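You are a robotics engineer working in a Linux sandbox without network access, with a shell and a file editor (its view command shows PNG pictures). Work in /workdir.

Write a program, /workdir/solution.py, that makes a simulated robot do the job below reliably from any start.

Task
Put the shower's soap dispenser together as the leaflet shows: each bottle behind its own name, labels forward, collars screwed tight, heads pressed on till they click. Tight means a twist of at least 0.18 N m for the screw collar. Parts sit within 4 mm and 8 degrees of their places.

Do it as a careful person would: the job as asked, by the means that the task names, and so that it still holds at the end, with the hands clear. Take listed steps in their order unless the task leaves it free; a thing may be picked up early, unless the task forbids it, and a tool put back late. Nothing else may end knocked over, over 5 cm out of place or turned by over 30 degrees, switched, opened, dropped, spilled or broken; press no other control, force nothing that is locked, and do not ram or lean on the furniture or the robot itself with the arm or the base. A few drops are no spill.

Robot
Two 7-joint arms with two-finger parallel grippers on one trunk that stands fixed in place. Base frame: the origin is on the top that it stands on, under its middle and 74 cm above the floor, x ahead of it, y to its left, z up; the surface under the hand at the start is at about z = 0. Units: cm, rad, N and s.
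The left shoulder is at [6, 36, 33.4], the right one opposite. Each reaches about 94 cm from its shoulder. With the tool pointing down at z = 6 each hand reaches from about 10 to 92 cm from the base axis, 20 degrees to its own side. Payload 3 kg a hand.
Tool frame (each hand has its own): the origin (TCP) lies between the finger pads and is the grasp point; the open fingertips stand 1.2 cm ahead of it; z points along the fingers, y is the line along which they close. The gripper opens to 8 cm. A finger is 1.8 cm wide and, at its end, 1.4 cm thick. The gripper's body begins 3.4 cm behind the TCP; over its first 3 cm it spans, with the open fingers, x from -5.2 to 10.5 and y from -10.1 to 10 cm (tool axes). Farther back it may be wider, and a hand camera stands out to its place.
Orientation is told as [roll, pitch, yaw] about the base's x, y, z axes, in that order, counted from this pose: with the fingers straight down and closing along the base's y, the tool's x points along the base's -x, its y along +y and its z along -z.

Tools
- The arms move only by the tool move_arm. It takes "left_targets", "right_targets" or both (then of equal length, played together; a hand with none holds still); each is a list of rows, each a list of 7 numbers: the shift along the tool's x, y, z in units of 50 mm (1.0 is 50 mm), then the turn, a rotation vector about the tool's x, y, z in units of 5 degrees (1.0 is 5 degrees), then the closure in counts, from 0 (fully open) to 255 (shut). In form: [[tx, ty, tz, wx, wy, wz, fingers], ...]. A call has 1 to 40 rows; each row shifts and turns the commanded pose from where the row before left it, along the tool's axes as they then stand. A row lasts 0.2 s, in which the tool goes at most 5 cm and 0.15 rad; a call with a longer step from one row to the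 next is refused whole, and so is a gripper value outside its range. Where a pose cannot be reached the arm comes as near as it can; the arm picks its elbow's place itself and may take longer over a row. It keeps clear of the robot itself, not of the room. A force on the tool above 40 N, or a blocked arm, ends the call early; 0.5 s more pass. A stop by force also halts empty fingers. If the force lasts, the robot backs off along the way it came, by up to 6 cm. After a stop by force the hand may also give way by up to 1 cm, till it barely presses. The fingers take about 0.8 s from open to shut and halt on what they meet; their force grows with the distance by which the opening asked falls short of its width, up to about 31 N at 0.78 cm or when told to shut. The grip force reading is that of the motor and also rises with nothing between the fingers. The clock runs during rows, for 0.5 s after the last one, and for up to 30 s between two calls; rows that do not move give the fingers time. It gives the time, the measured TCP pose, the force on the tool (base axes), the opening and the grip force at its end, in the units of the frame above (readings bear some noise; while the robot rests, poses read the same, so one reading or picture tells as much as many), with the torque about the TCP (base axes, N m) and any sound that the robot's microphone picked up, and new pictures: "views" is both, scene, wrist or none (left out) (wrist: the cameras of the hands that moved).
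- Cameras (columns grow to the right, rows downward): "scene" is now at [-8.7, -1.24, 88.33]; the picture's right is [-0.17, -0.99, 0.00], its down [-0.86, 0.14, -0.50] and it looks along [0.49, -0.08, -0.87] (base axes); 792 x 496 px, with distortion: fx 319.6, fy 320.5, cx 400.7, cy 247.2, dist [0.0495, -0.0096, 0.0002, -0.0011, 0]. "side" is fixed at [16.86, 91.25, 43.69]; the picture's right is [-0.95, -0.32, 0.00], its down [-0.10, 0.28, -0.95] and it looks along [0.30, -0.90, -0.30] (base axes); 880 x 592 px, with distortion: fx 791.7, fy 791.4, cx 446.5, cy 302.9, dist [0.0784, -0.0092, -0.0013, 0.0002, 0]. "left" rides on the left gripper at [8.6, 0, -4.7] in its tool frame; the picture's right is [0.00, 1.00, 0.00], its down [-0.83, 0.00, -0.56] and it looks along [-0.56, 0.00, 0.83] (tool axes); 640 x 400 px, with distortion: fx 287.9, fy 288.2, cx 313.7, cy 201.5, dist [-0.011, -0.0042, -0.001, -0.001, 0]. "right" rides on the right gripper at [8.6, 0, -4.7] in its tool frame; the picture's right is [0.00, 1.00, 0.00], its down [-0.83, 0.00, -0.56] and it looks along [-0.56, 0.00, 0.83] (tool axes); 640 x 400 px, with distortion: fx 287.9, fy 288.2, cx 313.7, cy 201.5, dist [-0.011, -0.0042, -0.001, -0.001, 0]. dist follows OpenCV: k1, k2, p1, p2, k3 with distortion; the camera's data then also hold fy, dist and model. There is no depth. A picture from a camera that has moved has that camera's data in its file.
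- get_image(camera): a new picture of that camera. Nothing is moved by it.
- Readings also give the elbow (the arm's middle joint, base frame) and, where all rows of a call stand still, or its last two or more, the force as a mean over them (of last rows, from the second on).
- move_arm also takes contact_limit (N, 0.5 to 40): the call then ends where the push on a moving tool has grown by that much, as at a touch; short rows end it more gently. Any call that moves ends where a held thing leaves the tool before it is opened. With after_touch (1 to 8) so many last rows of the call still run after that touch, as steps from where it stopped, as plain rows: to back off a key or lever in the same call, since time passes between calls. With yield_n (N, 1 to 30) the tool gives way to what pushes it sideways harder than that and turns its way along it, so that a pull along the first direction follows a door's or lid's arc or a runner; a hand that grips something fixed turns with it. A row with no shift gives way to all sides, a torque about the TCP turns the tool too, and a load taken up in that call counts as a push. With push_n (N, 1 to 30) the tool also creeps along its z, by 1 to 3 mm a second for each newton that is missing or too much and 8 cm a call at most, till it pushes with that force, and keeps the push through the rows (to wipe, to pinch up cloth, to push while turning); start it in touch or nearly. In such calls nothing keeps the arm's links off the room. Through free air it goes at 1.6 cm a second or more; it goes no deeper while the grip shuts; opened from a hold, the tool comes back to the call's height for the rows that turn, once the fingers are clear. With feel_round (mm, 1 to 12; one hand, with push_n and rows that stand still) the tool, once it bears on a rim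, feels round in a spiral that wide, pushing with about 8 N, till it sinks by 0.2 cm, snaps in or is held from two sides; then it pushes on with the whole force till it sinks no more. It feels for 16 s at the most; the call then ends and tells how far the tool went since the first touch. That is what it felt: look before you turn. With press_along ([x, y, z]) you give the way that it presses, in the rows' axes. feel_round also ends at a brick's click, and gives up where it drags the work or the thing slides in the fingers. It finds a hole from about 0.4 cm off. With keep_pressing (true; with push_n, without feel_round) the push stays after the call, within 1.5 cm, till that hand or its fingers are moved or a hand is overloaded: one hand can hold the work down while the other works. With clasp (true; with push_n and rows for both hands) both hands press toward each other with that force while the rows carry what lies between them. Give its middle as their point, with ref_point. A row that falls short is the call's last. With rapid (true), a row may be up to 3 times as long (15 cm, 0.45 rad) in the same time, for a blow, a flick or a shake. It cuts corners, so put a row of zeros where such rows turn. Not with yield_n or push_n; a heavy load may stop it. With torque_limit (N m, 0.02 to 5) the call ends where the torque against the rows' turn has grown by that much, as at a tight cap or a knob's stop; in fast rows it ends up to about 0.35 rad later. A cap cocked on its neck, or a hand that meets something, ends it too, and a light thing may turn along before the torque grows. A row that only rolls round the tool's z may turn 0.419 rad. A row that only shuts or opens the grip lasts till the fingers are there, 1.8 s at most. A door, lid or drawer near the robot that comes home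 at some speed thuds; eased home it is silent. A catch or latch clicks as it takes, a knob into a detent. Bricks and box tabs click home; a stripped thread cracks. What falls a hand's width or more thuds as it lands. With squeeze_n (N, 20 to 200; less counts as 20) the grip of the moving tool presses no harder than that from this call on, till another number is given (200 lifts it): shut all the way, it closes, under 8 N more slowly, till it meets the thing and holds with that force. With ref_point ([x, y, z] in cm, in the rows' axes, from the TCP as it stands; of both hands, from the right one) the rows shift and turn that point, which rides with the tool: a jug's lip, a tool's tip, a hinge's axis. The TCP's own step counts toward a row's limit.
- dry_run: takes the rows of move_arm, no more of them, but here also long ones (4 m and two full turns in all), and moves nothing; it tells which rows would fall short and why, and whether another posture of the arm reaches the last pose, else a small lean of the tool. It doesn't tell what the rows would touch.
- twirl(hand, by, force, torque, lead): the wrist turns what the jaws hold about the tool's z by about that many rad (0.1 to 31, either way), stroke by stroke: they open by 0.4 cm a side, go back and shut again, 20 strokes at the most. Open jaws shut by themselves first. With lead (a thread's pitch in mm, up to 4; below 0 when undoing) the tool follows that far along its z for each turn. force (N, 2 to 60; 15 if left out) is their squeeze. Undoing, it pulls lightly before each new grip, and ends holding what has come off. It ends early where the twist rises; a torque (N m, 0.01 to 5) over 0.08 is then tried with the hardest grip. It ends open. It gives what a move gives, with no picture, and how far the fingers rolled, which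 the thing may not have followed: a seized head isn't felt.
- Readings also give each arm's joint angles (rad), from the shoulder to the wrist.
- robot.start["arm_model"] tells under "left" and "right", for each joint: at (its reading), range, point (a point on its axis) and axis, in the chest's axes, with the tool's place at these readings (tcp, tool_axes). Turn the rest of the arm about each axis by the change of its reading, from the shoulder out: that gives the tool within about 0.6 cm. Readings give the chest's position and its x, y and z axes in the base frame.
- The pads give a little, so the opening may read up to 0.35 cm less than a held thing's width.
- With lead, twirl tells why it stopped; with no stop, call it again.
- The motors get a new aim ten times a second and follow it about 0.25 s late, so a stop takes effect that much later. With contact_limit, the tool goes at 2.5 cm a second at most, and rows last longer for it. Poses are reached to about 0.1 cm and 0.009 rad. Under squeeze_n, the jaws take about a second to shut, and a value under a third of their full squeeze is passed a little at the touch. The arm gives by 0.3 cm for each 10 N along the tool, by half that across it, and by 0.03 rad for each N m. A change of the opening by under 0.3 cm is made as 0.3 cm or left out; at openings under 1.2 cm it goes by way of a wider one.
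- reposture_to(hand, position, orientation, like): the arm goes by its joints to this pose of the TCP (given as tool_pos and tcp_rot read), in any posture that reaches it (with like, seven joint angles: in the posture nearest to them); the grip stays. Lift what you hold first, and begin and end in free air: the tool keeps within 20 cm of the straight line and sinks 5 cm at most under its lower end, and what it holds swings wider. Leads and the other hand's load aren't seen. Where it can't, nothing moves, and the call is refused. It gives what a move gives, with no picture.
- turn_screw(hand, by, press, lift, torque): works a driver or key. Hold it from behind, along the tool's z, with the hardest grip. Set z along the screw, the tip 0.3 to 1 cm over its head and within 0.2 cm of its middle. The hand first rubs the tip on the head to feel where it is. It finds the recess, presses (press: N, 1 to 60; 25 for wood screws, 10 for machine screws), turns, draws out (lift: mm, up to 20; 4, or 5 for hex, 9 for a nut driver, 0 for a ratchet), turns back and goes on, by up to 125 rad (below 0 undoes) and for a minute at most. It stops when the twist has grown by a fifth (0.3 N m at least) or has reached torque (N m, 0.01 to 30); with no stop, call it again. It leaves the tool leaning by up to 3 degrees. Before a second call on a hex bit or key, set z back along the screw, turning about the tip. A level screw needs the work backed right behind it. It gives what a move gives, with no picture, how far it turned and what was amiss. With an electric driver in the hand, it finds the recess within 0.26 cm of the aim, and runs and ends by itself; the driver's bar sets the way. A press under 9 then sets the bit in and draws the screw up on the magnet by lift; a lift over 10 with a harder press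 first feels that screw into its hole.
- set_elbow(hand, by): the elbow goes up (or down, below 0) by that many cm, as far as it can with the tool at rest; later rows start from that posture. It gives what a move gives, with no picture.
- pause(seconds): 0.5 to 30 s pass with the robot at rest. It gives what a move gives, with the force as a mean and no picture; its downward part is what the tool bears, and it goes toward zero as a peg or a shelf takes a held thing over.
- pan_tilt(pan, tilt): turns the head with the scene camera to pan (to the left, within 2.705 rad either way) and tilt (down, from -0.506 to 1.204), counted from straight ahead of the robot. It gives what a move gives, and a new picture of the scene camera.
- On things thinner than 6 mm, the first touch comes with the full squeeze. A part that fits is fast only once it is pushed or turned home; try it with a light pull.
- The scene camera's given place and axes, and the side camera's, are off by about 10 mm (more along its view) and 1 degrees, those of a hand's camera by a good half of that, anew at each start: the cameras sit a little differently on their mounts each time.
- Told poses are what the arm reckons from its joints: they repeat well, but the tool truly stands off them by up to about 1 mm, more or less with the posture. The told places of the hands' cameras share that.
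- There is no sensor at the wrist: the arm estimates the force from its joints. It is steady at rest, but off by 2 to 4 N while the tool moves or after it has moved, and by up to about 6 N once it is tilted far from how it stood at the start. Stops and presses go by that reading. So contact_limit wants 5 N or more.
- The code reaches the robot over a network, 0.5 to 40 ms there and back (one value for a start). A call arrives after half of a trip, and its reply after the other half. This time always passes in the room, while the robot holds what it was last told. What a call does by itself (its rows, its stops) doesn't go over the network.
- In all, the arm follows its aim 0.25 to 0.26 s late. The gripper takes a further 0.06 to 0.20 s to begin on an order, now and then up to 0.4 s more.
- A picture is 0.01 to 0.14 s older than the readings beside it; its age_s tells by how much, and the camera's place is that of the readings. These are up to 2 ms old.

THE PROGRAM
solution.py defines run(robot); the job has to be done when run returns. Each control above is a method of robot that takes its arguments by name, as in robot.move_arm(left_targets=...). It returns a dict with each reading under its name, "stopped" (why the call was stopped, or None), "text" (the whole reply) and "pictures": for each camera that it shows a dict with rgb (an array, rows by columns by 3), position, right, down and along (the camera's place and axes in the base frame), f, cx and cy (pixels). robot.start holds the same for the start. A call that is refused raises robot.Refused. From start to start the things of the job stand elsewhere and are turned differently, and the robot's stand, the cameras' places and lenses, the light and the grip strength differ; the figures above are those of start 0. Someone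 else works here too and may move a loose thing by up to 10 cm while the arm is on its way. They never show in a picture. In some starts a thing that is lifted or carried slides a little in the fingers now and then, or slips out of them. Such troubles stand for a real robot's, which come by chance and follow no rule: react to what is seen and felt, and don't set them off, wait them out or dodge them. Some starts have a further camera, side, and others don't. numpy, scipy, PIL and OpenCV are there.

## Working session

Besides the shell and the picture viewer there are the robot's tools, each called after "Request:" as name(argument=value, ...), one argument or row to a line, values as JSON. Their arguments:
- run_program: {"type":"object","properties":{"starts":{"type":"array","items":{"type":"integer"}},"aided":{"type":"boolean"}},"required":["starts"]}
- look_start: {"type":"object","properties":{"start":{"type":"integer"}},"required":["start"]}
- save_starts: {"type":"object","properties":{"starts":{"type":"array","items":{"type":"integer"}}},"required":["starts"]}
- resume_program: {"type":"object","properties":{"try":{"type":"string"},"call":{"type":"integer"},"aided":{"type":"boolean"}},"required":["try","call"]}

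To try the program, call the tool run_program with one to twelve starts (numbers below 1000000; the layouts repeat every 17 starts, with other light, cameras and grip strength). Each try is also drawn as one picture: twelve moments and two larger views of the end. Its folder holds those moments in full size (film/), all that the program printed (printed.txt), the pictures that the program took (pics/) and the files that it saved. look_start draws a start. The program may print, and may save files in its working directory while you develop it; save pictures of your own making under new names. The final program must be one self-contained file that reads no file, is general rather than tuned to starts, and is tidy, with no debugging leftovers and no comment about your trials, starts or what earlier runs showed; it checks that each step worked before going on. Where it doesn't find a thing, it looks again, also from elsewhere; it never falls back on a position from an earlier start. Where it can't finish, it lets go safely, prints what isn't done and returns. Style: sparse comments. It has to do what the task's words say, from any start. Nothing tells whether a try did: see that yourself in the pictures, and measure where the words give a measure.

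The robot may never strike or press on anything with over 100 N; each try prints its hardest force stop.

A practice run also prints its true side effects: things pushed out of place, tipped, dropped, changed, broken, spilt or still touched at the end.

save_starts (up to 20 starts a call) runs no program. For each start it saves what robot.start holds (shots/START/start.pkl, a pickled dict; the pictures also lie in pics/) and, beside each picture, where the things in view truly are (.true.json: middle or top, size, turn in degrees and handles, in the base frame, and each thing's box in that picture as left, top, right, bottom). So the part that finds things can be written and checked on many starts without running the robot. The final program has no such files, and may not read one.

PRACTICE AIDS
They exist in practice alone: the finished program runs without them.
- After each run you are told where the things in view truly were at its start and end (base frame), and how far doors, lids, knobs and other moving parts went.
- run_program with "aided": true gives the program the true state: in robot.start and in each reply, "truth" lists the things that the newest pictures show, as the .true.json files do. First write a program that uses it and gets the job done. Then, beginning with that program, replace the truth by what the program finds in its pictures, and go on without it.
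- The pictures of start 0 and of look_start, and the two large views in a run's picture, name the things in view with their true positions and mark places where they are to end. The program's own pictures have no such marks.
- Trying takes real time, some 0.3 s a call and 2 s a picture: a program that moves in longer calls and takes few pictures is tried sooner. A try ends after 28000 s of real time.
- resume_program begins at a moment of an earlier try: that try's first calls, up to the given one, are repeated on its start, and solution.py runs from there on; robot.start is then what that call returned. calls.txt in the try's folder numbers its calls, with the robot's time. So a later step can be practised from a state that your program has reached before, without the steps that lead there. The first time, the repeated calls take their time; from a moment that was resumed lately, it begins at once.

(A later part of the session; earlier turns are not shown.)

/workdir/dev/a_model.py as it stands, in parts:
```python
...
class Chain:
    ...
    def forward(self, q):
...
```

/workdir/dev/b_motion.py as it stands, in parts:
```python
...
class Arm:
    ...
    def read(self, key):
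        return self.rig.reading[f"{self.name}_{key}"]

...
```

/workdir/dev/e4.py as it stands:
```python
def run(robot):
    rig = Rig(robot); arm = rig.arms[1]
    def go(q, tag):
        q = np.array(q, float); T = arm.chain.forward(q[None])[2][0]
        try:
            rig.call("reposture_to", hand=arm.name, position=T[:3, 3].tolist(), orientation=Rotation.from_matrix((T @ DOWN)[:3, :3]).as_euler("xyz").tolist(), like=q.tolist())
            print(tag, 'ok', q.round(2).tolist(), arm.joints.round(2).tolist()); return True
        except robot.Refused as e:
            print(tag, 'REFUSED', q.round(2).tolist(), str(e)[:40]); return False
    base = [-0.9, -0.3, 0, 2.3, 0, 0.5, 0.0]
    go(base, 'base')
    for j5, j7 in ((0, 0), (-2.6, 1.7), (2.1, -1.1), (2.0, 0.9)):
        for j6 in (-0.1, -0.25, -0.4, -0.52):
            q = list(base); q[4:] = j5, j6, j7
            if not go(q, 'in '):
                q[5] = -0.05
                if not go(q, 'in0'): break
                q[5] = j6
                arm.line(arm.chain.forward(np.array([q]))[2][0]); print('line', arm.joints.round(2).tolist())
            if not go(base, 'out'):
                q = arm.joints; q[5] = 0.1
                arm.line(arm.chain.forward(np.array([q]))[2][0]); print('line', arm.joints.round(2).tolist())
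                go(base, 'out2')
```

```bash
cd /workdir && python - <<'E'
s=open('dev/e4.py').read()
s=s[:s.index("    base = [")]+'''    def info(a, b):
        P = arm.chain.forward(np.linspace(a, b, 31))[2][:, :3, 3]
        print('  bow', np.linalg.norm(P - np.linspace(P[0], P[-1], 31), axis=1).max().round(1), 'sink', (P[[0, -1], 2].min() - P[:, 2].min()).round(1), P[0].round(), P[-1].round())
    arm.surface = lambda: None
    for a, b in (([-0.557, 0.03, 0.052, 2.492, -2.679, -0.525, 1.719], [0.3, -0.2, 0.12, 2.72, -0.4, 0.48, 1.21]),
                 ([1.283, -0.459, -1.15, 2.868, 2.007, -0.426, 0.899], [0.45, -0.27, -0.04, 2.7, 0.17, 0.93, 0.49]),
                 ([1.857, -0.881, -1.339, 2.409, 2.124, -0.565, -1.107], [0.48, -0.26, 0.02, 2.68, -0.1, 0.96, -0.29])):
        a, b = np.array(a), np.array(b); info(a, b)
        a[0] -= 1.2; b[0] -= 1.2
        for f in (1, .5, .25):
            if go(a, 'in'):
                if go(a + f * (b - a), f'out {f}'): break
        go([-0.9, -0.3, 0, 2.3, 0, 0.5, 0.0], 'base')
'''
open('dev/e4.py','w').write(s)
E
cat dev/a_model.py dev/b_motion.py dev/c_vision.py dev/e4.py > solution.py
```

```text
(no output)
```

Request:
run_program(
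  starts=[5],
  aided=true,
)

```text
start 5: the program ran to its end; ended at 28 s after 9 calls; force stops 0; side effects: none; picture: runs/018_start5/film.png
truly, at the start (base frame, cm): dispenser caddy middle [44.9, -17.0, 1.8], turned -176.0 degrees; drip tray middle [26.8, -4.5, 1.1], turned 173.0 degrees; green dispenser bottle middle [40.4, 25.9, 6.1], turned -100.0 degrees; dip pump middle [43.0, -35.3, 8.8], turned -79.0 degrees; orange dispenser bottle middle [22.8, 7.3, 6.1], turned -112.0 degrees; dip pump middle [44.2, -41.2, 8.8], turned -79.0 degrees; blue dispenser bottle middle [33.2, 15.5, 6.1], turned -134.0 degrees; dip pump middle [45.4, -47.1, 8.8], turned -79.0 degrees; screw collar middle [27.1, -18.4, 1.0], turned 115.0 degrees; pump head middle [17.4, -21.5, 1.1], turned -83.0 degrees; screw collar middle [34.3, -33.2, 1.0], turned 106.0 degrees; pump head middle [21.0, -26.6, 1.1], turned -113.0 degrees; screw collar middle [32.4, -43.1, 1.0], turned 82.0 degrees; pump head middle [25.2, -42.7, 1.1], turned -97.0 degrees; leaflet middle [66.3, 17.6, 13.3], turned -82.0 degrees; pump stand middle [44.2, -41.2, 6.1], turned -79.0 degrees
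truly, at the end (base frame, cm): dispenser caddy middle [44.9, -17.0, 1.8], turned -176.0 degrees; drip tray middle [26.8, -4.5, 1.1], turned 173.0 degrees; green dispenser bottle middle [40.4, 25.9, 6.1], turned -100.0 degrees; dip pump middle [43.0, -35.3, 8.8], turned -79.0 degrees; orange dispenser bottle middle [22.8, 7.3, 6.1], turned -112.0 degrees; dip pump middle [44.2, -41.2, 8.8], turned -79.0 degrees; blue dispenser bottle middle [33.2, 15.5, 6.1], turned -134.0 degrees; dip pump middle [45.4, -47.1, 8.8], turned -79.0 degrees; screw collar middle [27.1, -18.4, 1.0], turned 115.0 degrees; pump head middle [17.4, -21.5, 1.1], turned -83.0 degrees; screw collar middle [34.3, -33.2, 1.0], turned 106.0 degrees; pump head middle [21.0, -26.6, 1.1], turned -113.0 degrees; screw collar middle [32.4, -43.1, 1.0], turned 82.0 degrees; pump head middle [25.2, -42.7, 1.1], turned -97.0 degrees; leaflet middle [66.3, 17.6, 13.3], turned -82.0 degrees
  bow 12.1 sink 0.0 [ 39. -45.  18.] [ 45. -20.  20.]
in ok [-1.76, 0.03, 0.05, 2.49, -2.68, -0.52, 1.72] [-1.66, 0.03, -0.04, 2.49, -2.68, -0.53, 1.71]
out 1 ok [-0.9, -0.2, 0.12, 2.72, -0.4, 0.48, 1.21] [-0.9, -0.2, 0.12, 2.72, -0.4, 0.48, 1.21]
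base ok [-0.9, -0.3, 0.0, 2.3, 0.0, 0.5, 0.0] [-0.84, -0.3, -0.06, 2.3, -0.03, 0.5, 0.02]
  bow 14.7 sink 0.0 [ 34. -39.  14.] [ 37. -20.  20.]
in ok [0.08, -0.46, -1.15, 2.87, 2.01, -0.43, 0.9] [0.07, -0.44, -1.14, 2.87, 2.01, -0.41, 0.9]
out 1 ok [-0.75, -0.27, -0.04, 2.7, 0.17, 0.93, 0.49] [-0.72, -0.27, -0.07, 2.7, 0.16, 0.93, 0.49]
base ok [-0.9, -0.3, 0.0, 2.3, 0.0, 0.5, 0.0] [-0.87, -0.3, -0.03, 2.3, -0.01, 0.51, 0.01]
  bow 24.6 sink 0.0 [ 48. -22.  24.] [ 37. -20.  21.]
in ok [0.66, -0.88, -1.34, 2.41, 2.12, -0.56, -1.11] [0.66, -0.89, -1.34, 2.42, 2.1, -0.57, -1.09]
out 1 ok [-0.72, -0.26, 0.02, 2.68, -0.1, 0.96, -0.29] [-0.72, -0.26, 0.02, 2.68, -0.1, 0.96, -0.3]
base ok [-0.9, -0.3, 0.0, 2.3, 0.0, 0.5, 0.0] [-0.88, -0.3, -0.02, 2.3, -0.02, 0.51, 0.01]
```

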